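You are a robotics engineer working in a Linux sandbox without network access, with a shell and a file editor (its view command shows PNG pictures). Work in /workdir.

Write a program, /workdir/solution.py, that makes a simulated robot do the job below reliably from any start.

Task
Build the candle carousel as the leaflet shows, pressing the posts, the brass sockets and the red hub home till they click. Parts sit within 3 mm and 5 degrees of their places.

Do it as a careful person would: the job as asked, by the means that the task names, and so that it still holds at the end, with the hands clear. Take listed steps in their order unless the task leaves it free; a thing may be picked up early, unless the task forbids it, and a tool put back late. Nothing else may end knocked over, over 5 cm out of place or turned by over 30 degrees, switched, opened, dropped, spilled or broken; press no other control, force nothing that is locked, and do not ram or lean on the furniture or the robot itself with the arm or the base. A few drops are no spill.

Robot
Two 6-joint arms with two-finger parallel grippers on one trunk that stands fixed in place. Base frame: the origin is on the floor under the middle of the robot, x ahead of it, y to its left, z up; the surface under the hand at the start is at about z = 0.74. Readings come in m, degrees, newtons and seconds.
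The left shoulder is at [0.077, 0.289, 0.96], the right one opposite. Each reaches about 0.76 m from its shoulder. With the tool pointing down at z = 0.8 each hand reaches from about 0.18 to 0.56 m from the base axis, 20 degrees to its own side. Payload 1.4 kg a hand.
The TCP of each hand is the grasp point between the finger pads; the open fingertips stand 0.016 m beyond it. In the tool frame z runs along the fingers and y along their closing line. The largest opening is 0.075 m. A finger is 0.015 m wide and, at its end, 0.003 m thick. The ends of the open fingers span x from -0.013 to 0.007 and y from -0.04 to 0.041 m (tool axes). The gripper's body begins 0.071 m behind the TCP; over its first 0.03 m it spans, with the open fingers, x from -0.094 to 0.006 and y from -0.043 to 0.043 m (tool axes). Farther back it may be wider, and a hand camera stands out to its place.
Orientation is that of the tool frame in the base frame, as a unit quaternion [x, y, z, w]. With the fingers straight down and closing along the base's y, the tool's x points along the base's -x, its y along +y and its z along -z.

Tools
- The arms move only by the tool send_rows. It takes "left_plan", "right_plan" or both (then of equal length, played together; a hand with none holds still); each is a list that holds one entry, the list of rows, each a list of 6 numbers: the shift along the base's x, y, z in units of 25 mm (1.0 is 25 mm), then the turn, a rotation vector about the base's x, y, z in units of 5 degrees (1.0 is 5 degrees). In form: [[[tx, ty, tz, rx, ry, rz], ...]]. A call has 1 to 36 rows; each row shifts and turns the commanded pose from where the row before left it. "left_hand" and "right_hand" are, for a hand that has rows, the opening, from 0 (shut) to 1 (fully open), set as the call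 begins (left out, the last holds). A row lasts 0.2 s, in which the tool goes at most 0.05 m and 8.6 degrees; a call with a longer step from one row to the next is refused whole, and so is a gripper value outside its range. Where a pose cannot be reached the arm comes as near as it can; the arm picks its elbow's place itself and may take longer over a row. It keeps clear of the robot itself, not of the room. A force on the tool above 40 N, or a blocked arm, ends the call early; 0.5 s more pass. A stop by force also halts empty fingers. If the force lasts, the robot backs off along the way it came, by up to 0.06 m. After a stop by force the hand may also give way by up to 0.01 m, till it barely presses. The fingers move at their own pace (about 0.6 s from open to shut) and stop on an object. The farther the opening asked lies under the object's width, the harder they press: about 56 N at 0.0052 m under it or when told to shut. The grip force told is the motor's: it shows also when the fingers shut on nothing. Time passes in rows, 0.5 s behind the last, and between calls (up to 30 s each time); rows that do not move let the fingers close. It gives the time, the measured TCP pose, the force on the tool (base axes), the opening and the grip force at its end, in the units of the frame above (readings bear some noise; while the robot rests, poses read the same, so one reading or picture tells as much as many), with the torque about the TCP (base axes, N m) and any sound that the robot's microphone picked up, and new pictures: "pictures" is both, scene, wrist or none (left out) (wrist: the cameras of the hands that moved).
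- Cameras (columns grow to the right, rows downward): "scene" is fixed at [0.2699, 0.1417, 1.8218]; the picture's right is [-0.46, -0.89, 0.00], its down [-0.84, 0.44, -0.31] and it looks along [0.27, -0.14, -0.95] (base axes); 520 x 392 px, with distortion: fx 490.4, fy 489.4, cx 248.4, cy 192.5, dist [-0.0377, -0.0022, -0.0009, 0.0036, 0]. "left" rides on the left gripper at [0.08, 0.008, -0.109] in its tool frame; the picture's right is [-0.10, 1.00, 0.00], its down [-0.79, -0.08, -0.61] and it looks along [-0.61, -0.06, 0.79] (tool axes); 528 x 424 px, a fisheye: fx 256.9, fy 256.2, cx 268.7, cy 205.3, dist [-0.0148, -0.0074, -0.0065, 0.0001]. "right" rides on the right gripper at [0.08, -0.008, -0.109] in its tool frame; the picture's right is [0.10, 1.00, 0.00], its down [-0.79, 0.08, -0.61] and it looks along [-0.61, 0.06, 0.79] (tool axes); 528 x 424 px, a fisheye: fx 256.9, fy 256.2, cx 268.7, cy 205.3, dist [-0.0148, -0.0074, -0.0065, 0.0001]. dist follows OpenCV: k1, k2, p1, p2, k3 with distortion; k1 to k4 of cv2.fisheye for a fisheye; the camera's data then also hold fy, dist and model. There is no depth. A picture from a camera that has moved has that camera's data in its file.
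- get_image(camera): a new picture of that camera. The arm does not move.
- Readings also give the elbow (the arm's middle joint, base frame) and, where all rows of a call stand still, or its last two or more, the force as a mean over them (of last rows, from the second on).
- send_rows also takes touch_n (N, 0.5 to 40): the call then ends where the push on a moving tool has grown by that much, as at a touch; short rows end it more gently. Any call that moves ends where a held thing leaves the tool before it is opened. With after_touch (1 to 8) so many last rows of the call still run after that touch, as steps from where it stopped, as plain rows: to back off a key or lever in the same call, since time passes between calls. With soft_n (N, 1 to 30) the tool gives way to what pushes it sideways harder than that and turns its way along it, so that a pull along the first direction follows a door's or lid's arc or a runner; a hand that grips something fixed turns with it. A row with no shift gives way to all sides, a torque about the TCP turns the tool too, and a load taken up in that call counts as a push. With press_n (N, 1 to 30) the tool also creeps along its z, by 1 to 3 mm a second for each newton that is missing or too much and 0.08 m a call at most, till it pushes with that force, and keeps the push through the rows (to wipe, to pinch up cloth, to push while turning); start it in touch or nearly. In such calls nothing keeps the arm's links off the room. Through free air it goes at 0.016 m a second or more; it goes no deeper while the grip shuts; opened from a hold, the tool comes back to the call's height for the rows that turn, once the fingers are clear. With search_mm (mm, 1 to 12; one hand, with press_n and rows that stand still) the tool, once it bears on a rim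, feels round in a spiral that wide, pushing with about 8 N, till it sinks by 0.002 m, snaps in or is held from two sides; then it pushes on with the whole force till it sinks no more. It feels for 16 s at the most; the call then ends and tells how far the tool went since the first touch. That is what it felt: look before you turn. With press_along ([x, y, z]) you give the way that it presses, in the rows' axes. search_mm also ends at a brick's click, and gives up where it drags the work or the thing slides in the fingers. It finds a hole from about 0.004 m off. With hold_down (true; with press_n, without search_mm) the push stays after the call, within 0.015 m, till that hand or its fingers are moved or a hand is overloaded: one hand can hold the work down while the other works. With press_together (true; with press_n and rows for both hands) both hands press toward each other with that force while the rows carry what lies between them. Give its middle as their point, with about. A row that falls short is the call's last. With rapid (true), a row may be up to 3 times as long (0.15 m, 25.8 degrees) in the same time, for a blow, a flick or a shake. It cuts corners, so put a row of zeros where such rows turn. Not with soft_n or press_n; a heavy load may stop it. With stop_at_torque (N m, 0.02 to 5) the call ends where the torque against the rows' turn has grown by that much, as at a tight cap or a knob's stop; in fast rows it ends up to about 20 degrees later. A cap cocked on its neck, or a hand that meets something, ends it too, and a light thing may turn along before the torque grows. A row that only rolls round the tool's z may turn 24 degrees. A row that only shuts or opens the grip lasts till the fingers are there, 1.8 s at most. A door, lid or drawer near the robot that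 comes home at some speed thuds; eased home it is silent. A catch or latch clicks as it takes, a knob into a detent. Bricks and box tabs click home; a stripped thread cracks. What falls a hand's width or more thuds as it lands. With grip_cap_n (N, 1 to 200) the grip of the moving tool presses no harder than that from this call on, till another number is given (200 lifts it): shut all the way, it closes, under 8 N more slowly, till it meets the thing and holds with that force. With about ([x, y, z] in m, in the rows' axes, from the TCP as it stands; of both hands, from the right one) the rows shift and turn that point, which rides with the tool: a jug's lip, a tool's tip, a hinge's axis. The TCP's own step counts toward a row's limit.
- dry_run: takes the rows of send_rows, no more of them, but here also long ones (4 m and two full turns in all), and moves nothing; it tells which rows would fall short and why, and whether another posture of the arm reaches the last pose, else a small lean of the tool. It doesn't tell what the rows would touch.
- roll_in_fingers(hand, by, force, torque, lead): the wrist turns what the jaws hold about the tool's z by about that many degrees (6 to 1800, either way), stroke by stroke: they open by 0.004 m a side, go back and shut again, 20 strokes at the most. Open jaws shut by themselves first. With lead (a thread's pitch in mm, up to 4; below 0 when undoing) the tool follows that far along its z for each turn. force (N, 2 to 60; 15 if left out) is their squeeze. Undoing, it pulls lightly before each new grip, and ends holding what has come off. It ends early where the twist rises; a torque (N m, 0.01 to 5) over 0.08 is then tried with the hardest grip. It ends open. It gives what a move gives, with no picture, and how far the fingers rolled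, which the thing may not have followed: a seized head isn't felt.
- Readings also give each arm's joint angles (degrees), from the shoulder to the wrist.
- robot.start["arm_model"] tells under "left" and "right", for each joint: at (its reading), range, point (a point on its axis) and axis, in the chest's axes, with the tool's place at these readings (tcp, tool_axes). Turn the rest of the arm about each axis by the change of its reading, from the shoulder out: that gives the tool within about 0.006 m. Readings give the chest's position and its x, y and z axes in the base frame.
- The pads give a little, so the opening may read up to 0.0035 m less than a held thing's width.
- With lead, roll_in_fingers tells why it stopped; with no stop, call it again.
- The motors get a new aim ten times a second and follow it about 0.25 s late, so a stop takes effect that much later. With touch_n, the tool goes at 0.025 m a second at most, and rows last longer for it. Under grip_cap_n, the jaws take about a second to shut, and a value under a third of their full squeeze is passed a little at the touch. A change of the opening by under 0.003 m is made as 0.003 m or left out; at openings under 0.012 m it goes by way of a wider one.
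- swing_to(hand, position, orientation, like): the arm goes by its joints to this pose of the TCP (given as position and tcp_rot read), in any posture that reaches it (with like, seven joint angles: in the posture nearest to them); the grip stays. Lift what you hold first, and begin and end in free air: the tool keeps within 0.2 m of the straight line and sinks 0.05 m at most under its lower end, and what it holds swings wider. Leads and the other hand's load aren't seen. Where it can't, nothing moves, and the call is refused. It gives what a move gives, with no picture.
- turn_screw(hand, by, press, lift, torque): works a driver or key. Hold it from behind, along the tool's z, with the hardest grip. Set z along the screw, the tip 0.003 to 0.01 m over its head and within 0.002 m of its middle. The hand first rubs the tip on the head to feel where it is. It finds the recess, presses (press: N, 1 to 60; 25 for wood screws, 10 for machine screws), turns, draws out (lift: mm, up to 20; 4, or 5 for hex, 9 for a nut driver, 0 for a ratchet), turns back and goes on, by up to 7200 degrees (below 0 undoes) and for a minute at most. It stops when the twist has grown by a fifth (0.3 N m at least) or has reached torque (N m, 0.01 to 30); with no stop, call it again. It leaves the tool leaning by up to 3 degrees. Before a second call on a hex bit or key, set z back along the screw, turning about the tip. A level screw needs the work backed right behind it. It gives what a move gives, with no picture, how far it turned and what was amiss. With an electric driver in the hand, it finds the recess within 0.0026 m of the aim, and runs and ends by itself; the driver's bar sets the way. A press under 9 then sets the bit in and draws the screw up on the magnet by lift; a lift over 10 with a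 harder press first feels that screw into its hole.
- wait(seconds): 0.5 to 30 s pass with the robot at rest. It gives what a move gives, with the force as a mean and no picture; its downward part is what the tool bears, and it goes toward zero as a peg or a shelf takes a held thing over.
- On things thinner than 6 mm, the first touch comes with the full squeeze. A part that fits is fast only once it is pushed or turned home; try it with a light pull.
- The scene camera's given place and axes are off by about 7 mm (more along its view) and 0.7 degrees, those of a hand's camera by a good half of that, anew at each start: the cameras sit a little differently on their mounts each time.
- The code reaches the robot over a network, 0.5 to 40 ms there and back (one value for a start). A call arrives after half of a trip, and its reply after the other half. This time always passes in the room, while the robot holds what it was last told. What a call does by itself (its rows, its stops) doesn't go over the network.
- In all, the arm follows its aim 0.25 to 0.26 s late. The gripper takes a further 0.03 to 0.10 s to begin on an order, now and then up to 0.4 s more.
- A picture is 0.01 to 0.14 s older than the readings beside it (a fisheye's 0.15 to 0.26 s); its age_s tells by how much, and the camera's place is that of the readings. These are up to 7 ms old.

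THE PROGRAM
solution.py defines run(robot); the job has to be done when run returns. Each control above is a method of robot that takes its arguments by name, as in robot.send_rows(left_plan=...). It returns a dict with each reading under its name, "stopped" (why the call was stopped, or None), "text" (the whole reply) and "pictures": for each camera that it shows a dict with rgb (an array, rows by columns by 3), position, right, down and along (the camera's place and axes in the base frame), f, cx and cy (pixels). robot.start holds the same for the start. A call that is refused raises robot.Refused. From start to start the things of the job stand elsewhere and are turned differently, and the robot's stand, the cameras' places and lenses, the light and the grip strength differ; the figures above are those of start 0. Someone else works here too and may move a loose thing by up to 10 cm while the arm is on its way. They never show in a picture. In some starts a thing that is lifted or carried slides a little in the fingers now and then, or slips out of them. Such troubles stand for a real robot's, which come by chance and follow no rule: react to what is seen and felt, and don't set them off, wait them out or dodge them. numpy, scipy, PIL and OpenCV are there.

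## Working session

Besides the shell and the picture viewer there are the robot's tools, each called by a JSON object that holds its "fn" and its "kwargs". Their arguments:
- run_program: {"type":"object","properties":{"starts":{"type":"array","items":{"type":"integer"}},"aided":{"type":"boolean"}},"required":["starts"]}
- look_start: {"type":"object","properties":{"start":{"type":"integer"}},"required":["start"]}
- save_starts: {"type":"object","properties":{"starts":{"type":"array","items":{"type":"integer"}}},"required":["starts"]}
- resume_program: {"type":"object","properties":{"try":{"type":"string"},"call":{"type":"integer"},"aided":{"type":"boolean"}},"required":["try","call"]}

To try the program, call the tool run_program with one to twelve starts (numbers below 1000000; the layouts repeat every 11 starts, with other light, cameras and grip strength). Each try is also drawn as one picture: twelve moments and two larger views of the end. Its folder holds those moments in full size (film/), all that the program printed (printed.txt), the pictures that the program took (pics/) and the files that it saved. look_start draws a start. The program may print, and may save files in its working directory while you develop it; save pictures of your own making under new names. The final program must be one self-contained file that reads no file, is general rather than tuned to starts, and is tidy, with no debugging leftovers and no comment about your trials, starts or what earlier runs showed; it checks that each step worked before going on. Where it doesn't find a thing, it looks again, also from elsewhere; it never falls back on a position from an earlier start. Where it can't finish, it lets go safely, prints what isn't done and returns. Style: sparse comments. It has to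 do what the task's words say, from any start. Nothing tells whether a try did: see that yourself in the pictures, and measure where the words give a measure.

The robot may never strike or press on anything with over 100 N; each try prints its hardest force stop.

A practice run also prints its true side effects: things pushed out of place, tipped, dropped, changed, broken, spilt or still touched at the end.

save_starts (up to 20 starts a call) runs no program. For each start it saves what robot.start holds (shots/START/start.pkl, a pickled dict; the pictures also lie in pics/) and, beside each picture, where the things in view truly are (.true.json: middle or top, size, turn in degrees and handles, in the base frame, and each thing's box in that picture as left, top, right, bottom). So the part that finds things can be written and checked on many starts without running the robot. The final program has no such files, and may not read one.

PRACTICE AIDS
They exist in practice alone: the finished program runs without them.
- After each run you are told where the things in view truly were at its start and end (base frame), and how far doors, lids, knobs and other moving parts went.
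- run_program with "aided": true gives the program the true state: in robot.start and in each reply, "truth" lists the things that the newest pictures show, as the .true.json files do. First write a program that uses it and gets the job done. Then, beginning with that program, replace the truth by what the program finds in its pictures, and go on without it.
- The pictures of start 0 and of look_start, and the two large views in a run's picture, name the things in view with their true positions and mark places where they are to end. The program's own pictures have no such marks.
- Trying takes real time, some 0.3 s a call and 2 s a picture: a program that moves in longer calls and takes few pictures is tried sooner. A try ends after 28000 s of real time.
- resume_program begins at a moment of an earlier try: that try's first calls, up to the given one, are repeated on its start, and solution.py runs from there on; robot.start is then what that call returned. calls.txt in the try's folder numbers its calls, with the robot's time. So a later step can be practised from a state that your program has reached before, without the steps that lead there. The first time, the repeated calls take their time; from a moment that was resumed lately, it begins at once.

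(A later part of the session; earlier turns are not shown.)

```bash
cd /workdir; wc -l src/*.py; cat src/60_bench.py src/70_job.py
```

```text
   221 src/10_geom.py
    64 src/20_parts.py
   248 src/30_world.py
   323 src/40_see.py
   371 src/50_arm.py
   337 src/60_bench.py
   429 src/70_job.py
   311 src/80_run.py
  2304 total
# ---------------------------------------------------------------- the bench

class Kind:
    """How a part is gripped and fitted, in mm.

    `grips` lie on its middle line, and the pads stay `back` from them. `gates` are the heights over its seat at which
    it enters a hole, `rests` the directions in its own frame that may point down when it lies loose."""

    def __init__(self, side, width, grips, tip, gates, rests=(), press=False, turns=None, lever=0, back=0):
        self.side, self.width, self.grips, self.tip = side, width * MM, grips, tip * MM
        self.gates, self.depth, self.rests = np.array(gates) * MM, gates[0] * MM, rests
        self.press, self.turns, self.lever, self.back = press, turns, lever * MM, back * MM
        self.opening = min(self.width + 0.016, FULL_WIDTH)


KINDS = {
    'pin': Kind('right', 5, [(0, 0, 17, 0)], 0, [0]),
    'post': Kind('right', 15, [(0, 0, z, 0) for z in (75, 90)], -13.3, [13.3], [(1, 0, 0)], press=True),
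    'turntable': Kind('left', 7, [(0, 0, z, 0) for z in (80, 95, 110)], 0, [23], [-UP, (1, 0, 0.31)]),
    'tree': Kind('right', 23.8, [(0, 0, 14.5, 0)], -7.5, [7.5], [(1, 0, 0.16)]),
    'bar': Kind('right', 26, [(0, y, 6, 90) for y in (-26, -11)], 0, [44, 16.2], [-UP, (1, 0, 0)],
                turns=(0, 180), lever=78, back=6.5),
    'socket': Kind('right', 20.8, [(0, 0, 18, 0)], -10.6, [10.6], [(1, 0, 0.2), (1, 0, -1), UP, -UP], press=True),
    'candle': Kind('right', 14, [(0, 0, z, 0) for z in (40, 50)], 0, [15], [(1, 0, 0), -UP]),
    'hub': Kind('left', 58, [(0, 0, 13, 0)], 0, [16], [-UP, UP, (1, 0, 0)], press=True),
    'vane': Kind('left', 10, [(x, 0, 6, 0) for x in (25, 19)], -17, [17],
                 [(0.18, 0.63, -0.75), (0.1, -0.62, 0.77), (-0.14, 0.99, -0.06)], turns=(0,), lever=15, back=6.5),
}
# Things are sought here first (x and y ranges in m, turns in degrees), and then all over the table.
USUAL_AREA = {'base': (0.3, 0.66, -0.22, 0.14), 'tray': (0.4, 0.7, -0.52, -0.18), 'rack': (0.18, 0.55, 0.08, 0.42),
              'turntable': (0.38, 0.72, 0.0, 0.36), 'hub': (0.36, 0.7, 0.12, 0.47), 'bar': (0.24, 0.56, -0.48, -0.1)}
WHOLE_TABLE = (0.18, 0.8, -0.6, 0.6)
USUAL_TURNS = {'tray': np.arange(-42, 43, 3), 'rack': np.arange(-51, 52, 3), 'bar': np.arange(-90, 90, 5)}
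HOLE_PERIOD = {'base': 360, 'turntable': 120, 'hub': 60}
VIEWS = [('right', 0.33, -0.25, 10, 25), ('left', 0.33, 0.25, -10, 25), ('right', 0.43, -0.36, -10, 25),
         ('left', 0.43, 0.27, 10, 25), ('right', 0.40, -0.13, 40, 15), ('left', 0.40, 0.14, -40, 15),
         ('right', 0.28, -0.36, -25, 5), ('left', 0.27, 0.32, 25, 5)]
SLIDE = np.array([1.5 * MM, 0.25 * MM, 1.5 * MM, 0.6 * DEG, 2 * DEG, 0.6 * DEG])
U = np.array([1e3, 1e3, 1e3, 57.3, 57.3, 57.3])


def overhang(part, grips):
    """How far the pads' middle lies over the part's top. A push squeezes out a part that is held by the fingertips."""
    return apply(grips, PAD[None])[..., 0, 2] - part.corners()[:, 2].max()


def note(*words):
    pass


class Bench:
    """The arms, the cameras and the kit, and the looking that keeps them known."""

    def __init__(self, robot):
        self.robot, world, shapes = robot, World(), kit_shapes()
        self.world, self.shares, self.thorough = world, {}, False
        self.arms = {side: Arm(world, side, robot) for side in ('left', 'right')}
        self.arms['left'].other, self.arms['right'].other = self.arms['right'], self.arms['left']
        scene = Body(world, 'camera', (), None, camera_pose(robot.start['pictures']['scene']), spread(6, 10, 0.7, 0.7))
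        self.cameras = {'scene': scene, **{side: arm.camera for side, arm in self.arms.items()}}
        self.table = Body(world, 'table', (), None, pose((0.5, 0, TABLE)), spread(0, 1.5, 0.1, 0))
        Body(world, 'trunk', [box(None, (100, 172), (-520, 520), (740, 835))])
        self.fence = Body(world, 'fence', [box(None, (700, 900), (-700, 600), (740, 1020)),
                                           box(None, (400, 900), (-900, -545), (740, 835))])
        self.things = {kind: Body(world, kind, shapes[kind], self.table, sd=np.zeros(6)) for kind in USUAL_AREA}
        self.missing = list(self.things.values())
        for thing in self.missing:
            thing.known = False
        self.base, self.turntable, self.hub = (self.things[k] for k in ('base', 'turntable', 'hub'))
        self.pin = Body(world, 'pin', shapes['pin'], self.base, place(z=26), np.zeros(6))
        self.stock = {kind: [Body(world, kind, shapes[kind], self.things['tray'], place(*p), spread(0.4, 0.3, 0.7, 0))
                             for p in places] for kind, places in TRAY_PLACES.items()}
        self.stock['vane'] = [Body(world, 'vane', shapes['vane'], self.things['rack'],
                                   place(*p) @ pose(turn=(0, 2 * DEG, 0)), spread(0.4, 0.3, 0.7, 1)) for p in RACK_PLACES]
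        self.slots = {kind: (parts[0].parent, [part.nominal for part in parts]) for kind, parts in self.stock.items()}

    def level(self, T):
        """The pose on the table, in the table's frame, that lies under T."""
        T = inverse(self.table.pose()) @ T
        return pose((*T[:2, 3], 0), UP * heading(T[:3, 0]))

    def root(self, body):
        while body.parent is not self.table and body.parent not in self.arms.values():
            body = body.parent
        return body

    def stands(self, body):
        """Whether this is one of the larger things, upright on the table."""
        return body.kind in USUAL_AREA and body.parent is self.table and body.local()[2, 2] > 0.99 and body.local()[2, 3] < 0.006

    def lose(self, part):
        """Forgets a part, all but the place where it was last."""
        part.put(self.table, inverse(self.table.pose()) @ part.pose(), np.zeros(6))
        part.known = False

    def slide(self, part, scale=1.0):
        """Allows for a held part's having slid between the pads."""
        part.loosen(SLIDE * scale, inverse(part.local()) @ pose(PAD))

    def shot(self, name):
        return Shot(self.cameras[name], self.robot.get_image(camera=name)['pictures'][name])

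    def fit(self, shot, bodies):
        """Matches a group. Gives the share of its outlines that was found (None if out of view) and each body's."""
        saved, shares, quality = self.world.save(), {}, None
        while bodies:
            result = shot.match(bodies)
            note('fit', shot, bodies, result)
            shares.update({b: share for b, (share, count) in zip(bodies, result) if count > 10})
            total = sum(count for _, count in result)
            if quality is None and total > 12:
                quality = sum(share * count for share, count in result) / total - 0.05 * max(shot.surprise - 6, 0)
            bad = [b for b in bodies if shares.get(b, 1) < 0.35]
            if total > 12 and quality >= 0.35 and not bad:
                break
            self.world.restore(saved)
            if total <= 12 or quality < 0.35:
                break
            bodies = [b for b in bodies if b not in bad]
        return quality, shares

    def mishaps(self, shot, thing, quality, shares):
        """Sets the state, turn by turn, to what may have befallen a thing."""
        rotor, viewer = self.turntable, shot.camera.parent
        if thing.parent is not self.table:
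            self.slide(thing, np.array([3, 1, 3, 1, 4, 1]))
            yield
            held, down = thing.local(), -thing.parent.pose()[2, :3]
            sunk = [shifted(held, down * depth * MM) for depth in (8, 16, 24, 32, 42, -8)]
            swung = [pose(PAD, (0, angle * DEG, 0)) @ pose(-PAD) @ held for angle in (15, -15, 30, -30, 50, -50)]
            for T in [T for T in sunk if overhang(thing, inverse(T)) < 8 * MM] + (swung if quality < 0.55 else []):
                thing.put(thing.parent, T, np.zeros(6))
                self.slide(thing, np.array([3, 2, 3, 2, 4, 2]))
                yield
            return
        if viewer and viewer.other.gripping and not viewer.gripping:
            # The working camera has just seen the thing, so it is rather the watching arm that is off.
            self.world.P[viewer.scatter, viewer.scatter] += (0.8 * DEG) ** 2
            yield
        thing.loosen(spread(7, 0, 0, 3))
        if rotor.parent is thing:
            rotor.loosen(spread(0, 0, 0, 8))
        yield
        if rotor.parent is thing and any(share < 0.5 for body, share in shares.items() if body.rides_on(rotor)):
            shot.match([b for b in thing.group() if not b.rides_on(rotor)])
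            turn = shot.best_turn(self.hub if self.hub.parent is rotor else rotor, 360)[0]
            rotor.put(thing, rotor.local() @ place(yaw=turn), spread(0.3, 0.3, 0.5, 4))
            yield

    def track(self, shot, thing):
        """Follows a thing, also if it has shifted. Gives the share of it that was seen, or None if it is out of view."""
        def merit(quality, shares):
            return (quality or 0) + 0.2 * min(shares.values(), default=0)

        # The holding hand's own camera sees a part far better than the others do.
        held, own = thing.parent is not self.table, thing.parent is shot.camera.parent
        good, least = 0.85 if own else 0.76, 0.9 if held and not own else 0.55
        before = self.world.save()
        best = self.fit(shot, thing.group())
        if best[0] is not None and merit(*best) < good:
            state = self.world.save()
            self.world.restore(before)
            for _ in self.mishaps(shot, thing, *best):
                other = self.fit(shot, thing.group())
                if merit(*other) > max(merit(*best) + 0.1, least):
                    note('shifted', thing.kind, best[0], other[0])
                    best, state = other, self.world.save()
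                self.world.restore(before)
                if merit(*best) > good:
                    break
            self.world.restore(state)
        if best[0] is not None and best[0] < 0.45 and self.stands(thing):
            found = self.find(shot, thing)
            if found:
                return found
        self.shares.update(best[1])
        return best[0]

    def find(self, shot, thing):
        """Seeks a thing where such things stand, or around where it last stood."""
        saved, last = self.world.save(), thing.pose()
        region, turns = USUAL_AREA[thing.kind], USUAL_TURNS.get(thing.kind, [0])
        if self.thorough:
            region, turns = WHOLE_TABLE, np.arange(-180, 180, 4) if thing.kind in USUAL_TURNS else turns
        if thing.known:
            region = last[[0, 0, 1, 1], 3] + [-0.14, 0.14, -0.14, 0.14]
            turns = [heading(last[:3, 0]) / DEG] if thing.kind in HOLE_PERIOD else turns
        for score, T in shot.candidates(thing, np.eye(4), region, turns):
            if score < 0.35:
                continue
            thing.put(self.table, self.level(T), spread(6, 0.2, 0.1, 4))
            if thing.kind in HOLE_PERIOD and len(thing.group()) <= 2:
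                shot.match([thing])
                turn, dark = shot.best_turn(thing, HOLE_PERIOD[thing.kind])
                T = thing.pose() @ place(yaw=turn)
                self.world.restore(saved)
                note('holes', thing.kind, turn, dark)
                if dark < 0.4:
                    continue
                thing.put(self.table, self.level(T), spread(6, 0.2, 0.1, 4))
            quality, shares = self.fit(shot, thing.group())
            note('find', thing.kind, score, T[:3, 3], quality, list(shares.values()))
            if (quality or 0) > 0.6 and shares.get(thing, 1) > 0.5 and np.median(list(shares.values())) > 0.5:
                self.shares.update(shares)
                self.missing = [t for t in self.missing if t is not thing]
                return quality
            self.world.restore(saved)

    def look(self, name, *wanted):
        """Takes a picture and matches the wanted bodies in it; `shares` then tells how well each was seen."""
        shot, self.shares = self.shot(name), {}
        for root in dict.fromkeys(self.root(b) for b in wanted):
            before = root.pose()
            quality = self.track(shot, root)
            if quality is not None and quality < 0.35 and (root.parent is self.table or root.parent.side == name):
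                if self.stands(root):
                    self.missing.append(root)
                elif root.parent is self.table:
                    self.lose(root)
                raise Trouble(f'the {root.kind} is not where it was')
            if root.parent is self.table and norm(root.pose()[:3, 3] - before[:3, 3]) > 0.015:
                root.loosen(spread(10, 0, 0, 3))
                raise Trouble(f'the {root.kind} has moved')

    def scan(self, name):
        """Follows all things on the table in one picture, and seeks the missing ones."""
        shot, self.shares = self.shot(name), {}
        for thing in sorted(self.things.values(), key=lambda t: t in self.missing):
            if thing in self.missing:
                across = np.mean(USUAL_AREA[thing.kind][2:]) * {'left': -1, 'right': 1, 'scene': 0}[name]
                if thing.known or self.thorough or across < 0.08:
                    self.find(shot, thing)
            elif thing.known and thing.parent is self.table:
                self.track(shot, thing)
        return shot

    def view(self, arm, tools, gap=ROOMY):
        """Takes the hand to the first of these poses that has room, if there is one."""
        q, reach = arm.posture(np.array(tools))
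        q = q[(reach > 0) & (arm.room(q, cap=0.08) > gap)]
        if len(q):
            self.go(arm, q[:1])
        return len(q) > 0

    def survey(self, least=0):
        """Looks over the table from above until all that stands on it is known."""
        for i, (side, x, y, yaw, pitch) in enumerate(VIEWS):
            if i >= least and not self.missing:
                return
            tools = [shifted(tool_turn(yaw * DEG, pitch * DEG), (x, y, z)) for z in (0.96, 1, 1.04)]
            if self.view(self.arms[side], tools, 0.07 if self.missing and not least else ROOMY):
                self.scan(side)
        if self.missing:
            for arm in self.arms.values():
                self.park(arm)
            self.scan('scene')
        if self.missing:
            self.thorough = True
            raise Trouble('not found: ' + ', '.join(t.kind for t in self.missing))

    def park(self, arm):
        way = 1 if arm.side == 'left' else -1
        q = arm.posture(shifted(tool_turn(way * 0.5, 0.1), (0.24, way * 0.43, 0.98)))[0]
        if np.abs(q - arm.true_joints()).max() > 0.1:
            arm.travel(q)

    def go(self, arm, postures):
        """Travels to the first of these postures, with the other arm clear of them all."""
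        if arm.crowded(postures):
            self.park(arm.other)
< truncated lines 281-495 >
...P * MM), 0.01, free=False)
            arm.line(shifted(upright, UP * 0.013), 0.015, free=False)
            saved, spot = self.world.save(), apply(inverse(rack.pose()), peg[:3, 3])
            rack.loosen(spread(3, 4, 2, 2))
            self.fit(self.shot(arm.side), rack.group())
            rise = apply(rack.pose(), spot)[2] - peg[2, 3]
            self.world.restore(saved)
            note('drawn', tilt, rise * 1000, arm.miss(upright, PAD) * U)
            if rise < 4 * MM:
                return
            arm.line(start, 0.015, free=False)
        self.release(arm, part, rack, seat)
        raise Trouble('the vane sticks in the rack')

    def take(self, arm, part, grip):
        source, seat = part.parent, part.local()
        self.grasp(arm, part, grip)
        height = arm.pose()[2, 3] + max(0.032, (KINDS[part.kind].depth + 0.01) * source.rides_on(self.base))
        if source is self.things['rack']:
            self.draw_vane(arm, part, seat)
        arm.line(shifted(arm.pose(), UP * (height - arm.pose()[2, 3])), 0.03, free=False)
        self.look(arm.side, part)
        note('in hand', self.world.x[part.k] * U, self.shares.get(part))

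    # -------------------------------------------------------- fitting

    def jostle(self, host, amount=1.0):
        """Allows for the host's having been touched."""
        self.root(host).loosen(spread(1, 0, 0, 0.5) * amount)
        if host.rides_on(self.turntable):
            self.turntable.loosen(spread(0.2, 0, 0.4, 3) * amount)

    def release(self, arm, part, host, seat):
        kind = KINDS[part.kind]
        part.put(host, seat, spread(0.5, 3, 2, 4 if part.kind in HOLE_PERIOD or kind.turns else 0))
        arm.set_width(kind.opening)
        self.jostle(host, 2)
        arm.line(shifted(arm.pose(), UP * 0.032), 0.04)

    def insert(self, arm, part, host, seat):
        kind, building = KINDS[part.kind], host.rides_on(self.base)
        weights, press = np.array([1, 1, 0, 0.015, 0.015, kind.lever]), kind.press and building

        def goal(height):
            return shifted(host.pose() @ seat, UP * height) @ inverse(part.local())

        def tip():
            return apply(part.local(), UP * kind.tip)

        def miss(height):
            return arm.miss(goal(height), tip())

        def look(both):
            self.world.focus = apply(host.pose() @ seat, UP * (kind.tip + kind.depth + 0.005))
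            self.look(arm.side, host, part)
            seen = self.shares.get(part, 0)
            if both and watched:
                if part.parent is arm:
                    self.slide(part, 0.4)
                self.look(arm.other.side, host, part)
            return max(seen, self.shares.get(part, 0))

        def hover(gate, height):
            back = arm.fall(tip())[:3] * [1, 1, 0] * min(height, 8 * MM)
            arm.line(shifted(goal(gate + height), -back), 0.03, free=miss(gate)[2] < -2 * MM)

        def line_up(gate, bias):
            for i in range(5):
                look(both=i % 2 == 0)
                off = miss(gate - 0.7 * MM)
                aside = norm((off + arm.fall(tip()) * off[2] + np.r_[bias, 0, 0, 0]) * weights)
                note('hover', off * U, aside * 1000)
                if aside > 5 * MM or norm(off[3:5]) > 2.5 * DEG or not 1.5 * MM < -off[2] < 10 * MM:
                    hover(gate, 13 * MM)
                    hover(gate, 5 * MM)
                    continue
                arm.settle(shifted(goal(gate - 0.7 * MM), bias), tip(), weights, 0.45 * MM, falling=True)
                if aside < 1.1 * MM:
                    break
            off = miss(gate)
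            return -0.012 < off[2] < 0 and norm((off + arm.fall(tip()) * off[2])[:2]) < 3.5 * MM

        def enter(gate):
            note('aligned', (miss(gate) + arm.fall(tip()) * (miss(gate)[2] - 0.7 * MM)) * U, miss(gate)[2] * 1000)
            arm.dip(tip(), (4.5 if gate == kind.gates[-1] else 9) * MM - miss(gate)[2])
            note('dip', miss(gate) * U)
            if miss(gate)[2] < 3 * MM and self.firm(part):
                arm.wiggle(tip())
                note('wiggle', miss(gate) * U)
            for force in (19, 27) if press else (8,):
                if (1 if force > 20 else 0) * MM < miss(gate)[2] < 3.5 * MM and self.firm(part) and not arm.clicked:
                    arm.push(tip(), force)
                    note('pushed', miss(gate) * U)
            self.jostle(host)
            return arm.clicked or miss(gate)[2] > 3.5 * MM

        def pass_gate(gate):
            for attempt in range(7):
                hover(gate, 5 * MM)
                bias = (0.5 + 0.15 * attempt) * MM * (attempt > 1) * np.array([np.cos(2.4 * attempt), np.sin(2.4 * attempt), 0])
                if line_up(gate, bias) and enter(gate):
                    return
                self.slide(part, 0.4)
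                arm.line(shifted(arm.pose(), UP * max(miss(gate)[2] + 0.012, 0)), 0.03, free=False)
                if press and not self.firm(part):
                    break
            raise Trouble(f'the {part.kind} does not go in')

        def bring_home():
            if not arm.clicked:
                arm.line(goal(-1.5 * MM), 0.015, free=False)
            note('down', miss(0) * U)
            for force in (19, 25, 30, 35) if press else ():
                if not arm.clicked:
                    arm.push(tip(), force)
            for _ in range(2):
                if not press and miss(0)[2] < -1 * MM:
                    arm.wiggle(tip())
            note('seated', miss(0) * U, self.world.x[part.k] * U)
            if not arm.clicked and miss(0)[2] < -(2 if press else 3.5) * MM:
                raise Trouble(f'the {part.kind} does not go home')

        way = self.way_in(arm, [goal(h) for h in (kind.depth + 0.015, 0, max(kind.depth + 0.015, 0.032), kind.depth + 0.005)])
        mouth = apply(host.pose() @ seat, UP * (kind.tip + kind.depth))
        marks = mouth + np.array([(0, 0, 2), (0, 0, 6), (12, 0, 8), (-12, 0, 8), (0, 12, 8), (0, -12, 8)]) * MM
        watched = self.watch(arm.other, marks, part, way)
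        self.go(arm, way)
        self.slide(part, 0.5)
        look(both=False)
        if norm(miss(kind.depth + 0.015)[:3]) > 0.02:
            arm.line(goal(kind.depth + 0.015))
            look(both=False)
        arm.clicked = False
        try:
            for gate in kind.gates:
                pass_gate(gate)
            # A part that has slid to the fingertips would be squeezed out by a push; it is gripped anew from its hole.
            if self.firm(part) or not press:
                bring_home()
        except Trouble:
            if not (press and arm.clicked):
                self.refusals += 1
                raise
        if press and (arm.clicked or self.firm(part)):
            self.pressed.add(part)
        self.release(arm, part, host, seat)
        seen = look(both=True)
        note('placed', part.kind, self.world.x[part.k] * U, seen, part.pose()[:3, 3] * 1000)
        if seen < 0.35 and not (press and arm.clicked):
            self.lose(part)

    def sits(self, part, host, holes):
        """Whether a part is seen to sit in one of these places, and was pressed home if it has to be."""
        if not part.known or part.parent is not host:
            return False
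        if KINDS[part.kind].press:
            return part in self.pressed
        T = part.local()
        return any(norm(T[:3, 3] - np.array(hole[:3]) * MM) < 3.2 * MM for hole in holes) and T[2, 2] > np.cos(5 * DEG)

    def vacant(self, host, seats, part):
        taken = [b.local()[:3, 3] for b in host.group() if b.parent is host and b is not part]
        return [seat for seat in seats if all(norm((t - seat[:3, 3])[:2]) > 8 * MM or abs(t[2] - seat[2, 3]) > 0.02 for t in taken)]

    def gaps(self, points, apart_from):
        """How far each point is from all that stands on the table."""
        return np.min([s.distance(apply(inverse(b.pose()), points)) for b in self.world.bodies
                       if b.present() and b.rides_on(self.table) and not b.rides_on(apart_from) for s in b.solids if s.hides], 0)

    # -------------------------------------------------------- turning the work to the hands

    def draw_base(self):
        """Slides the base, by its pin or by a part pressed into it, to where both arms reach all of it well."""
        base, arm, start = self.base, self.arms['right'], self.base.pose()
        if self.drawn_to is not None and norm(start[:3, 3] - self.drawn_to) < 0.03:
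            return
        offsets = np.stack(np.meshgrid(*[np.linspace(-0.08, 0.08, 33)] * 2), -1).reshape(-1, 2)
        shifts = np.c_[BEST_PLACE + offsets - start[:2, 3], np.zeros(len(offsets))]
        track = start[:3, 3] + UP * 0.01 + np.linspace(0, 1, 9)[:, None, None] * shifts
        gaps = self.gaps(track, base) - base.solids[0].radius
        cost = norm(offsets * [1.5, 1], axis=1) + 2 * np.maximum(0.04 - gaps[-1], 0) + (gaps.min(0) < min(gaps[0, 0] - MM, 0.012))
        shift, turn = shifts[cost.argmin()], np.clip(BEST_YAW - wrap(heading(start[:3, 0])), -10 * DEG, 10 * DEG)
        handles = [b for b in base.group() if b.parent is base and b.kind in ('post', 'socket')]
        handles = handles if self.turntable.parent is base else [self.pin]
        if cost.min() < 1 and (norm(shift) > 0.02 or abs(turn) > 8 * DEG):
            end, plans = shifted(start, shift) @ pose(turn=UP * turn), []
            for handle in handles:
                grips = grips_for(KINDS[handle.kind])[0]
                merit, spots = self.rate(arm, handle, handle.pose(), grips, 0.03)
                tools = inverse(start) @ spots @ grips
                q, reach = arm.posture(end @ tools)
                with supposed(base, self.table, self.level(end)), left_out(handle, self.fence):
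                    merit = np.where(reach > 3 * DEG, np.minimum(merit, arm.room(q, KINDS[handle.kind].opening)), -1)
                plans.append((merit.max(), handle, tools[merit.argmax()]))
            room, handle, tool = max(plans, key=lambda plan: plan[0])
            note('draw', shift * 1000, turn / DEG, handle.kind, room * 1000)
            if room > 0:
                self.drag(arm, handle, inverse(handle.local()) @ tool, end)
        self.drawn_to = base.pose()[:3, 3]

    def drag(self, arm, handle, grip, end):
        base, seat = self.base, handle.local()
        self.grasp(arm, handle, grip)
        hold = inverse(arm.pose()) @ base.pose()
        goal = end @ inverse(hold)
        try:
            arm.line(goal, 0.03, free=False, force=2 * unit(arm.miss(goal, PAD)[:3]))
            arm.send(arm.idle(arm.q)[None])
        finally:
            base.put(self.table, self.level(handle.pose() @ inverse(seat)), spread(4, 0.2, 0.1, 5), seat)
            handle.put(base, seat, spread(0.2, 0.2, 0.3, 0))
        arm.set_width(KINDS[handle.kind].opening)
        arm.line(shifted(arm.pose(), UP * 0.032), 0.04)
        self.look(arm.side, base)
        note('base now', self.world.x[base.k] * U, base.pose()[:3, 3] * 1000, heading(base.pose()[:3, 0]) / DEG)

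    def spin(self, arm, host, turn, ideal):
        """Turns the turntable by up to `turn`, with the open fingers either side of a tree or a vane."""
        rotor, handles = self.turntable, [b for b in host.group() if b.parent is host and b.known and b.kind in SPIN_AT]
        if not handles:
            return False
        kind, point = KINDS[handles[0].kind], SPIN_AT[handles[0].kind]
        opening = kind.width + (0.009 if host is rotor else 0.016)

        def tools(angle, k):
            spots = np.array([apply(h.pose(), point) for h in handles]) - host.pose()[:3, 3]
            yaw = ideal + np.pi * (host is rotor) + share[k] * (wrap(heading(spots[which[k]].T) - ideal) + angle)
            return shifted(tool_turn(yaw, pitch[k]), host.pose()[:3, 3] + apply(pose(turn=UP * angle), spots[which[k]])) @ pose(-PAD)

        radius = norm(apply(handles[0].local(), point)[:2])
        lag = np.sign(turn) * (0.7 * (opening - kind.width) + 2 * MM) / radius
        which, pitch, share = (a.ravel() for a in np.meshgrid(range(len(handles)), np.arange(40, 62, 5) * DEG, (0.3, 0.5, 0.7)))
        alive, least, nominal, reached = np.arange(len(which)), np.ones(len(which)), rotor.nominal, 0
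        for angle in np.linspace(0, turn + lag, int(abs(turn + lag) / (6 * DEG)) + 2):
            q, reach = arm.posture(np.concatenate([tools(angle, alive), shifted(tools(angle, alive), UP * 0.025)]))
            rotor.nominal = nominal @ pose(turn=UP * angle)
            with left_out(self.fence):
                gaps = np.where(reach > 4 * DEG, arm.room(q, opening, cap=0.01), -1).reshape(2, -1).min(0)
            rotor.nominal = nominal
            if gaps.max() < 2 * MM:
                break
            least[alive] = np.minimum(least[alive], gaps)
            alive, reached = alive[gaps >= 2 * MM], angle
        note('spin', turn / DEG, reached / DEG, lag / DEG, least[alive].max() * 1000)
        if abs(reached) < abs(lag) + 12 * DEG:
            return False
        k = alive[[(least[alive] + 0.002 * share[alive]).argmax()]]
        self.park(arm.other)
        arm.withdraw()
        arm.set_width(opening)
        self.go(arm, self.way_in(arm, [shifted(tools(0, k)[0], UP * 0.025)]))
        self.look(arm.side, host)
        arm.line(shifted(tools(0, k)[0], UP * 0.025))
        self.look(arm.side, host)
        arm.settle(shifted(tools(0, k)[0], UP * 0.025), PAD, np.array([1, 1, 0.2, 0.05, 0.05, 0.05]), 1.5 * MM)
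        arm.line(tools(0, k)[0], 0.03)
        arm.glide(np.concatenate([tools(reached * t, k) for t in eased(abs(reached) / (25 * DEG))]))
        arm.line(tools(reached - 0.7 * lag, k)[0], 0.02)
        rotor.put(rotor.parent, rotor.local() @ pose(turn=UP * (reached - lag)), spread(0.3, 0.3, 0.5, 7))
        self.jostle(host)
        arm.line(shifted(arm.pose(), UP * 0.028), 0.04)
        self.look(arm.side, host)
        note('spun', self.world.x[rotor.k] * U)
        return True

    def present(self, arm, part, host, holes):
        """Turns one of the empty holes to where the arm reaches it well, and gives its seat."""
        if len(holes) == 1:
            return place(*holes[0])
        if host is self.turntable:
            ideal, slack, limit = heading(self.base.pose()[:3, 0]) + 175 * DEG, 35 * DEG, 60 * DEG
        else:
            ideal, slack, limit = heading(host.pose()[:3, 3] - arm.chain.points[0]) - 8 * DEG, 15 * DEG, 40 * DEG
        seats = self.vacant(host, [place(*hole) for hole in holes], part)
        for spins_left in range(3 * (part.parent is not arm), -1, -1):
            turns = np.array([wrap(ideal - heading(host.pose()[:3, :3] @ (s[:3, 3] * [1, 1, 0]))) for s in seats])
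            i = (np.abs(turns) - 0.3 * turns * (np.abs(turns) > limit)).argmin()
            note('present', turns / DEG)
            if abs(turns[i]) < slack or not spins_left or not self.spin(arm, host, turns[i], ideal):
                return seats[i]
```

```bash
cd /workdir; cat src/80_run.py
```

```text
# ---------------------------------------------------------------- the job

def resting(part, down):
    """The pose in which a part lies over the origin with this direction of its own pointing down."""
    down = unit(np.array(down, float))
    T = pose(turn=unit(np.cross(down, -UP) + [0, 1e-6, 0]) * np.arccos(-down[2]))
    corners = apply(T, part.corners())
    return shifted(T, -np.r_[(corners.min(0) + corners.max(0))[:2] / 2, corners[:, 2].min()])


class Job(Fitter):
    """The leaflet's steps, and what to do when one of them goes wrong."""

    def __init__(self, robot):
        super().__init__(robot)
        self.fitted = set()

    def steps(self):
        """Each part, what it goes on, and the places open to it."""
        stock, base = self.stock, self.base
        return [*[(part, base, [hole]) for part, hole in zip(stock['post'], POST_HOLES)],
                (self.turntable, base, [(0, 0, 26.6)]),
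                *[(part, self.turntable, TREE_HOLES) for part in stock['tree']],
                (self.things['bar'], base, [(0, 0, 152.6)]),
                *[(part, base, [hole]) for part, hole in zip(stock['socket'], SOCKET_HOLES)],
                *[(part, socket, [(0, 0, 5.4)]) for part, socket in zip(stock['candle'], stock['socket'])],
                (self.hub, self.turntable, [(0, 0, 153.5)]),
                *[(part, self.hub, VANE_HOLES) for part in stock['vane']]]

    def free_slots(self, part):
        """The empty places for such a part in the tray or the rack, the nearest first."""
        holder, seats = self.slots.get(part.kind, (self.table, []))
        seats = sorted(self.vacant(holder, seats, part), key=lambda s: norm((holder.pose() @ s - part.pose())[:3, 3]))
        return [(holder, seat) for seat in seats]

    def load(self, arm):
        return next((b for b in self.world.bodies if b.parent is arm and b.kind in KINDS), None)

    # -------------------------------------------------------- finding a fallen part

    def guesses(self, part, shots, middle, radius):
        """Poses on the table in which the pictures suggest that a part lies, the likeliest first."""
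        region, found = middle[[0, 0, 1, 1]] + radius * np.array([-1, 1, -1, 1]), []
        for down in KINDS[part.kind].rests:
            T = resting(part, down)
            step = np.clip(0.25 / np.abs(apply(T, part.corners())[:, :2]).max(), 4, 15)
            yaws = np.arange(0, 360, step) if abs(T[2, 2]) < 0.99 or KINDS[part.kind].turns else [0]
            found += [guess for shot in shots for guess in shot.candidates(part, T, region, yaws)]
        return [T for _, T in sorted(found, key=lambda guess: -guess[0])]

    def weigh(self, part, shots, least):
        """Fits a part to the pictures, one after the other. Tells how much they speak for it."""
        results = []
        for shot in sorted(shots, key=lambda shot: norm((shot.camera.pose() - part.pose())[:3, 3])):
            part.loosen(spread(0.7, 0.7, 0, 0))
            results += shot.match([part])
        shares, counts = np.transpose(results)
        note('guess', part.parent.kind, part.pose()[:3, 3] * 1000, part.pose()[:3, 2], shares, counts)
        apart = part.parent is not self.table or self.gaps(apply(part.pose(), part.corners().mean(0)[None]), part)[0] > 0
        return (shares - least) @ np.sqrt(counts) - 0.3 if apart else -np.inf

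    def discover(self, part, shots, seats, poses, least):
        """Tries these seats and these poses on the table against the pictures, and keeps the best if it is good enough."""
        saved, centre, tried = self.world.save(), part.corners().mean(0), []
        for parent, nominal in seats + [(self.table, inverse(self.table.pose()) @ T) for T in poses[:40]]:
            about = pose(centre, -Rotation.from_matrix(nominal[:3, :3]).as_rotvec())
            part.put(parent, nominal, *((spread(5, 2.5, 9, 14), about) if parent is self.table else (spread(0.5, 3, 2, 3), None)))
            tried.append((self.weigh(part, shots, least), parent is not self.table, self.world.save()))
            self.world.restore(saved)
        best = 0, saved
        for _, seated, state in sorted(tried, key=lambda t: -t[0] - 9 * t[1])[:len(seats) + 8]:
            self.world.restore(state)
            if part.kind in HOLE_PERIOD and part.pose()[2, 2] > 0.99:
                turn = max((shot.best_turn(part, HOLE_PERIOD[part.kind]) for shot in shots), key=lambda t: t[1])[0]
                part.put(part.parent, part.local() @ place(yaw=turn), spread(1, 1, 1, 4))
            doubt = spread(1, 1, 3, 3) * (not seated), pose(centre)
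            part.loosen(*doubt)
            merit = self.weigh(part, shots, least - 0.06 * seated)
            if merit > best[0]:
                part.loosen(*doubt)
                best = merit, self.world.save()
        self.world.restore(best[1])
        note('discovered', part.known, best[0], part.parent.kind, part.pose()[:3, 3] * 1000, part.pose()[:3, 2])
        return part.known

    def seek(self, part, host, holes):
        """Looks for a lost part, first from where the hands are, and checks each lead closely from three sides."""
        seats = self.free_slots(part) + [(host, s) for s in self.vacant(host, [place(*hole) for hole in holes], part)]
        last, centre, dismissed = ground(self.world, part.pose()[None, :3, 3])[0], part.corners().mean(0), []
        for i, offset in enumerate([None, (0, 0), (0.08, 0.1), (0.08, -0.1), (-0.08, -0.1), (-0.08, 0.1), (0, 0.24), (0, -0.24)]):
            for arm in self.arms.values() if i > 1 else ():
                self.park(arm)
            shots = self.peer_at(last + [*offset, 0], part, wide=True) if offset else [self.scan(side) for side in self.arms]
            shots.append(self.scan('scene'))
            poses = [T for T in self.guesses(part, shots, last, 0.25 + 0.03 * i)
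                     if all(norm(apply(T, centre) - lead) > 0.025 for lead in dismissed)]
            if self.discover(part, shots, seats, poses, 0.45):
                lead, shots, first = apply(part.pose(), centre), [], part.pose()
                self.lose(part)
                for _ in range(3):
                    shots += self.peer_at(lead, part, shots)
                near = [(holder, seat) for holder, seat in seats if norm(apply(holder.pose() @ seat, centre) - lead) < 0.04]
                if shots and self.discover(part, shots, near, [first] + self.guesses(part, shots[:1], lead, 0.035), 0.52):
                    return
                dismissed.append(lead)
        raise Lost(f'the {part.kind} cannot be found')

    # -------------------------------------------------------- laying a part down

    def clear_spot(self, arm, part):
        """A free place on the table that both this arm and the part's own arm reach."""
        points = np.array([(x, y, TABLE) for x in np.arange(0.32, 0.6, 0.02) for y in np.arange(-0.42, 0.43, 0.02)])
        spans = [(points - a.chain.points[0]).T for a in (arm, self.arms[KINDS[part.kind].side])]
        strain = [abs(np.hypot(*span[:2]) - 0.38) + 0.4 * np.maximum(abs(heading(span)) - 35 * DEG, 0) for span in spans]
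        wanted = 0.06 + np.ptp(part.corners(), axis=0).max() / 2
        return points[(np.minimum(self.gaps(points + UP * 0.01, part), wanted) - 0.3 * np.max(strain, 0)).argmax()]

    def rests_at(self, part, spot):
        return np.array([pose(spot, UP * yaw * DEG) @ resting(part, down) for down in KINDS[part.kind].rests for yaw in range(0, 360, 30)])

    def layings(self, arm, part, grip, rests, count):
        """Postures that set a part down in, or else near to, one of these rests; and how far each is off, the least first."""
        off = np.linspace(0, 1, count) ** 2 * 130 * DEG
        T, middle = rests[RANDOM.integers(len(rests), size=count)], part.corners().mean(0)
        if not KINDS[part.kind].turns:
            T = T @ pose(turn=np.outer(RANDOM.uniform(-np.pi, np.pi, count), UP))
        T = T @ pose(middle, unit(RANDOM.standard_normal((count, 3))) * off[:, None]) @ pose(-middle)
        hand = np.vstack([arm.corners(), *[f.corners() + (0, s * (KINDS[part.kind].width / 2 + 4 * MM), 0)
                                           for f, s in zip(arm.fingers, (-1, 1))]])
        lowest, hand_lowest = apply(T, part.corners())[..., 2].min(1), apply(T @ grip, hand)[..., 2].min(1) + MM
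        tools = shifted(T @ grip, np.outer(TABLE - np.minimum(lowest, hand_lowest), UP))
        k = (tools[:, 2, 2] < -0.3) & (lowest - hand_lowest < 0.012 + 0.006 * off)
        if not k.any():
            return np.zeros((0, 6)), off[k]
        q, reach = arm.posture(tools[k])
        free = (reach > 8 * DEG) & (arm.leeway(q) > 0.012)
        return q[free], off[k][free]

    def lay(self, arm, part, rests):
        opening = arm.width + 0.01
        q = self.layings(arm, part, inverse(part.local()), rests, 3000)[0][:200]
        with left_out(part):
            q = q[arm.room(q, opening, floor=0) > 6 * MM] if len(q) else q
        if not len(q):
            raise Trouble(f'there is no room to lay the {part.kind} down')
        goal = arm.chain.forward(q[0])[0]
        self.go(arm, self.way_in(arm, [shifted(goal, UP * 0.035), goal]))
        arm.line(shifted(goal, UP * 0.015))
        arm.line(goal, 0.02, free=False)
        self.lose(part)
        arm.set_width(opening)
        arm.line(shifted(arm.pose(), UP * 0.02 - arm.pose()[:3, 2] * 0.03), 0.04)
        arm.line(shifted(arm.pose(), UP * 0.03))

    def put_down(self, arm, part):
        """Returns a held part to the tray or the rack, or else to the table."""
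        for holder, seat in self.free_slots(part) if self.refusals < 4 else ():
            seat = self.aim(arm, part, holder, seat)
            if seat is not None:
                return self.insert(arm, part, holder, seat)
        self.lay(arm, part, self.rests_at(part, self.clear_spot(arm, part))[:12])

    def turn_over(self, part, goals):
        """Picks a fallen part up any way it can be had, and lays it so that it can be gripped for one of these goals."""
        kind = KINDS[part.kind]
        own, grips, held = self.arms[kind.side], *lying_grips(kind)[:2]
        grips = grips[np.max([self.rate(own, part, T, held, kind.depth + 0.015, True)[0] for T in goals], 0) > 2 * MM]
        coming, held, liking = grips_for(kind, range(-180, 180, 15), range(-180, 180, 15), (0, 4))
        for arm in (own, own.other) if len(grips) else ():
            merit, spots = self.rate(arm, part, part.pose(), coming, 0.03, span=180)
            k = np.argsort(-np.minimum(merit, 4 * MM) - liking)[:60]
            k = k[merit[k] > max(min(merit.max(), 4 * MM) - 3 * MM, -3 * MM)]
            if len(k):
                rests = self.rests_at(part, self.clear_spot(arm, part))
                rooms = np.array([min(self.rate(own, part, T, grips, 0.03, span=180)[0].max(), 4 * MM) for T in rests])
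                rests = rests[rooms >= rooms.max() - MM]
                off = [self.layings(arm, part, grip, rests, 400)[1].min(initial=np.pi) for grip in held[k]]
                i = k[np.argmin(np.array(off) - 100 * (np.minimum(merit, 4 * MM) + liking)[k])]
                note('turn over', arm.side, merit[i] * 1000, len(rests), rooms.max() * 1000, min(off) / DEG)
                self.take(arm, part, inverse(part.pose()) @ spots[i] @ coming[i])
                return self.lay(arm, part, rests)
        raise Trouble(f'the {part.kind} lies where it cannot be gripped')

    # -------------------------------------------------------- one step

    def fetch(self, arm, part, goal):
        """Takes a part in a grip that suits its goal, or else brings it to where such a grip can be had."""
        press, slots = KINDS[part.kind].press, self.free_slots(part)
        grip, room = self.plan(arm, part, goal, press)
        by_way_of = None
        for holder, seat in slots:
            if room < 2 * MM:
                with supposed(part, holder, seat):
                    onward = self.plan(arm, part, goal, press)[1]
                other_grip, there = self.plan(arm, part, holder.pose() @ seat) if onward > room + 2 * MM else (None, -1)
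                if min(onward, there) > room + 2 * MM:
                    grip, room, by_way_of = other_grip, min(onward, there), (holder, seat)
        if room < -MM and part.parent is self.table:
            return self.turn_over(part, [goal] + [holder.pose() @ seat for holder, seat in slots[:1]])
        if room < -5 * MM:
            raise NoRoom(f'there is no room to fit the {part.kind}')
        self.take(arm, part, grip)
        seat = by_way_of and self.aim(arm, part, *by_way_of)
        if seat is not None:
            self.insert(arm, part, by_way_of[0], seat)

    def fit_part(self, index):
        for turn in range(7):
            part, host, holes = self.steps()[index]
            arm = self.arms[KINDS[part.kind].side]
            if not part.known:
                self.seek(part, host, holes)
            if self.sits(part, host, holes):
                return self.fitted.add(part)
            if part.parent is arm and self.refusals < 2:
                seat = self.aim(arm, part, host, self.present(arm, part, host, holes))
                if seat is not None:
                    self.insert(arm, part, host, seat)
                    continue
            if part.parent in self.arms.values():
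                self.put_down(part.parent, part)
                continue
            self.draw_base()
            seat = self.present(arm, part, host, holes)
            try:
                self.fetch(arm, part, host.pose() @ seat)
            except NoRoom:
                # Another part of the kind goes first, which frees a place to move this one to.
                queue = self.stock.get(part.kind, [part])
                at = queue.index(part)
                if at + 1 == len(queue) or queue[at + 1] in self.fitted:
                    raise
                queue.insert(at + 1 + turn, queue.pop(at))
        raise Trouble(f'the {part.kind} does not get into its place')

    def recover(self):
        """Gets the hands clear after a mishap and learns anew where everything is."""
        for arm in self.arms.values():
            arm.send(arm.idle(arm.q)[None])
            part = self.load(arm)
            if part and arm.width < 0.4 * KINDS[part.kind].width:
                self.lose(part)
            if arm.gripping and not self.load(arm):
                arm.set_width(arm.width + 0.016)
        for name in self.cameras:
            self.scan(name)
        for arm in self.arms.values():
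            arm.withdraw()
        self.survey()

    def persist(self, action, *args):
        for attempts_left in range(9, -1, -1):
            try:
                if attempts_left < 9:
                    self.recover()
                return action(*args)
            except (Trouble, ValueError) as trouble:
                note('TROUBLE', trouble, *[f.name for f in __import__('traceback').extract_tb(trouble.__traceback__)][-3:])
                if not attempts_left or isinstance(trouble, Lost):
                    raise Trouble(trouble) from trouble

    def inspect(self):
        """Looks the carousel over from both sides and from above, and forgets the loose parts that are not seen there."""
        views = []
        for arm, way in ((self.arms['left'], 1), (self.arms['right'], -1)):
            tools = [shifted(tool_turn(-way * 50 * DEG, 25 * DEG), self.base.pose()[:3, 3] + np.array([-0.8, way, 0]) * away + UP * 0.2)
                     for away in (0.15, 0.18, 0.21)]
            self.view(arm, tools)
        for name in self.cameras:
            self.look(name, self.base)
            views.append(self.shares)
        for part in [p for p in self.fitted if p.kind in ('tree', 'candle', 'vane')]:
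            shares = [view[part] for view in views if part in view]
            if shares and max(shares) < min(0.16 * len(shares), 0.3):
                self.fitted.remove(part)
                self.lose(part)

    def undone(self):
        return [index for index, (part, _, _) in enumerate(self.steps()) if part not in self.fitted]

    def build(self):
        if self.missing:
            self.persist(self.park, self.arms['left'])
            self.persist(self.survey, 6)
        for _ in range(2):
            for index in self.undone():
                self.persist(self.fit_part, index)
            self.persist(self.inspect)
            if not self.undone():
                return

    def clear_away(self):
        """Lets go of whatever the hands hold and takes them out of the way."""
        for arm in self.arms.values():
            with suppress(Trouble):
                self.persist(lambda: self.load(arm) and self.put_down(arm, self.load(arm)))
            with suppress(Trouble):
                if arm.gripping:
                    arm.set_width(arm.width + 0.016)
                self.persist(self.park, arm)


def run(robot):
    job = Job(robot)
    try:
        job.build()
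    except Trouble as trouble:
        print('Gave up:', trouble)
    job.clear_away()
    undone = [job.steps()[index][0].kind for index in job.undone()]
    print('Not fitted: ' + ', '.join(undone) if undone else 'The carousel is built.')
```

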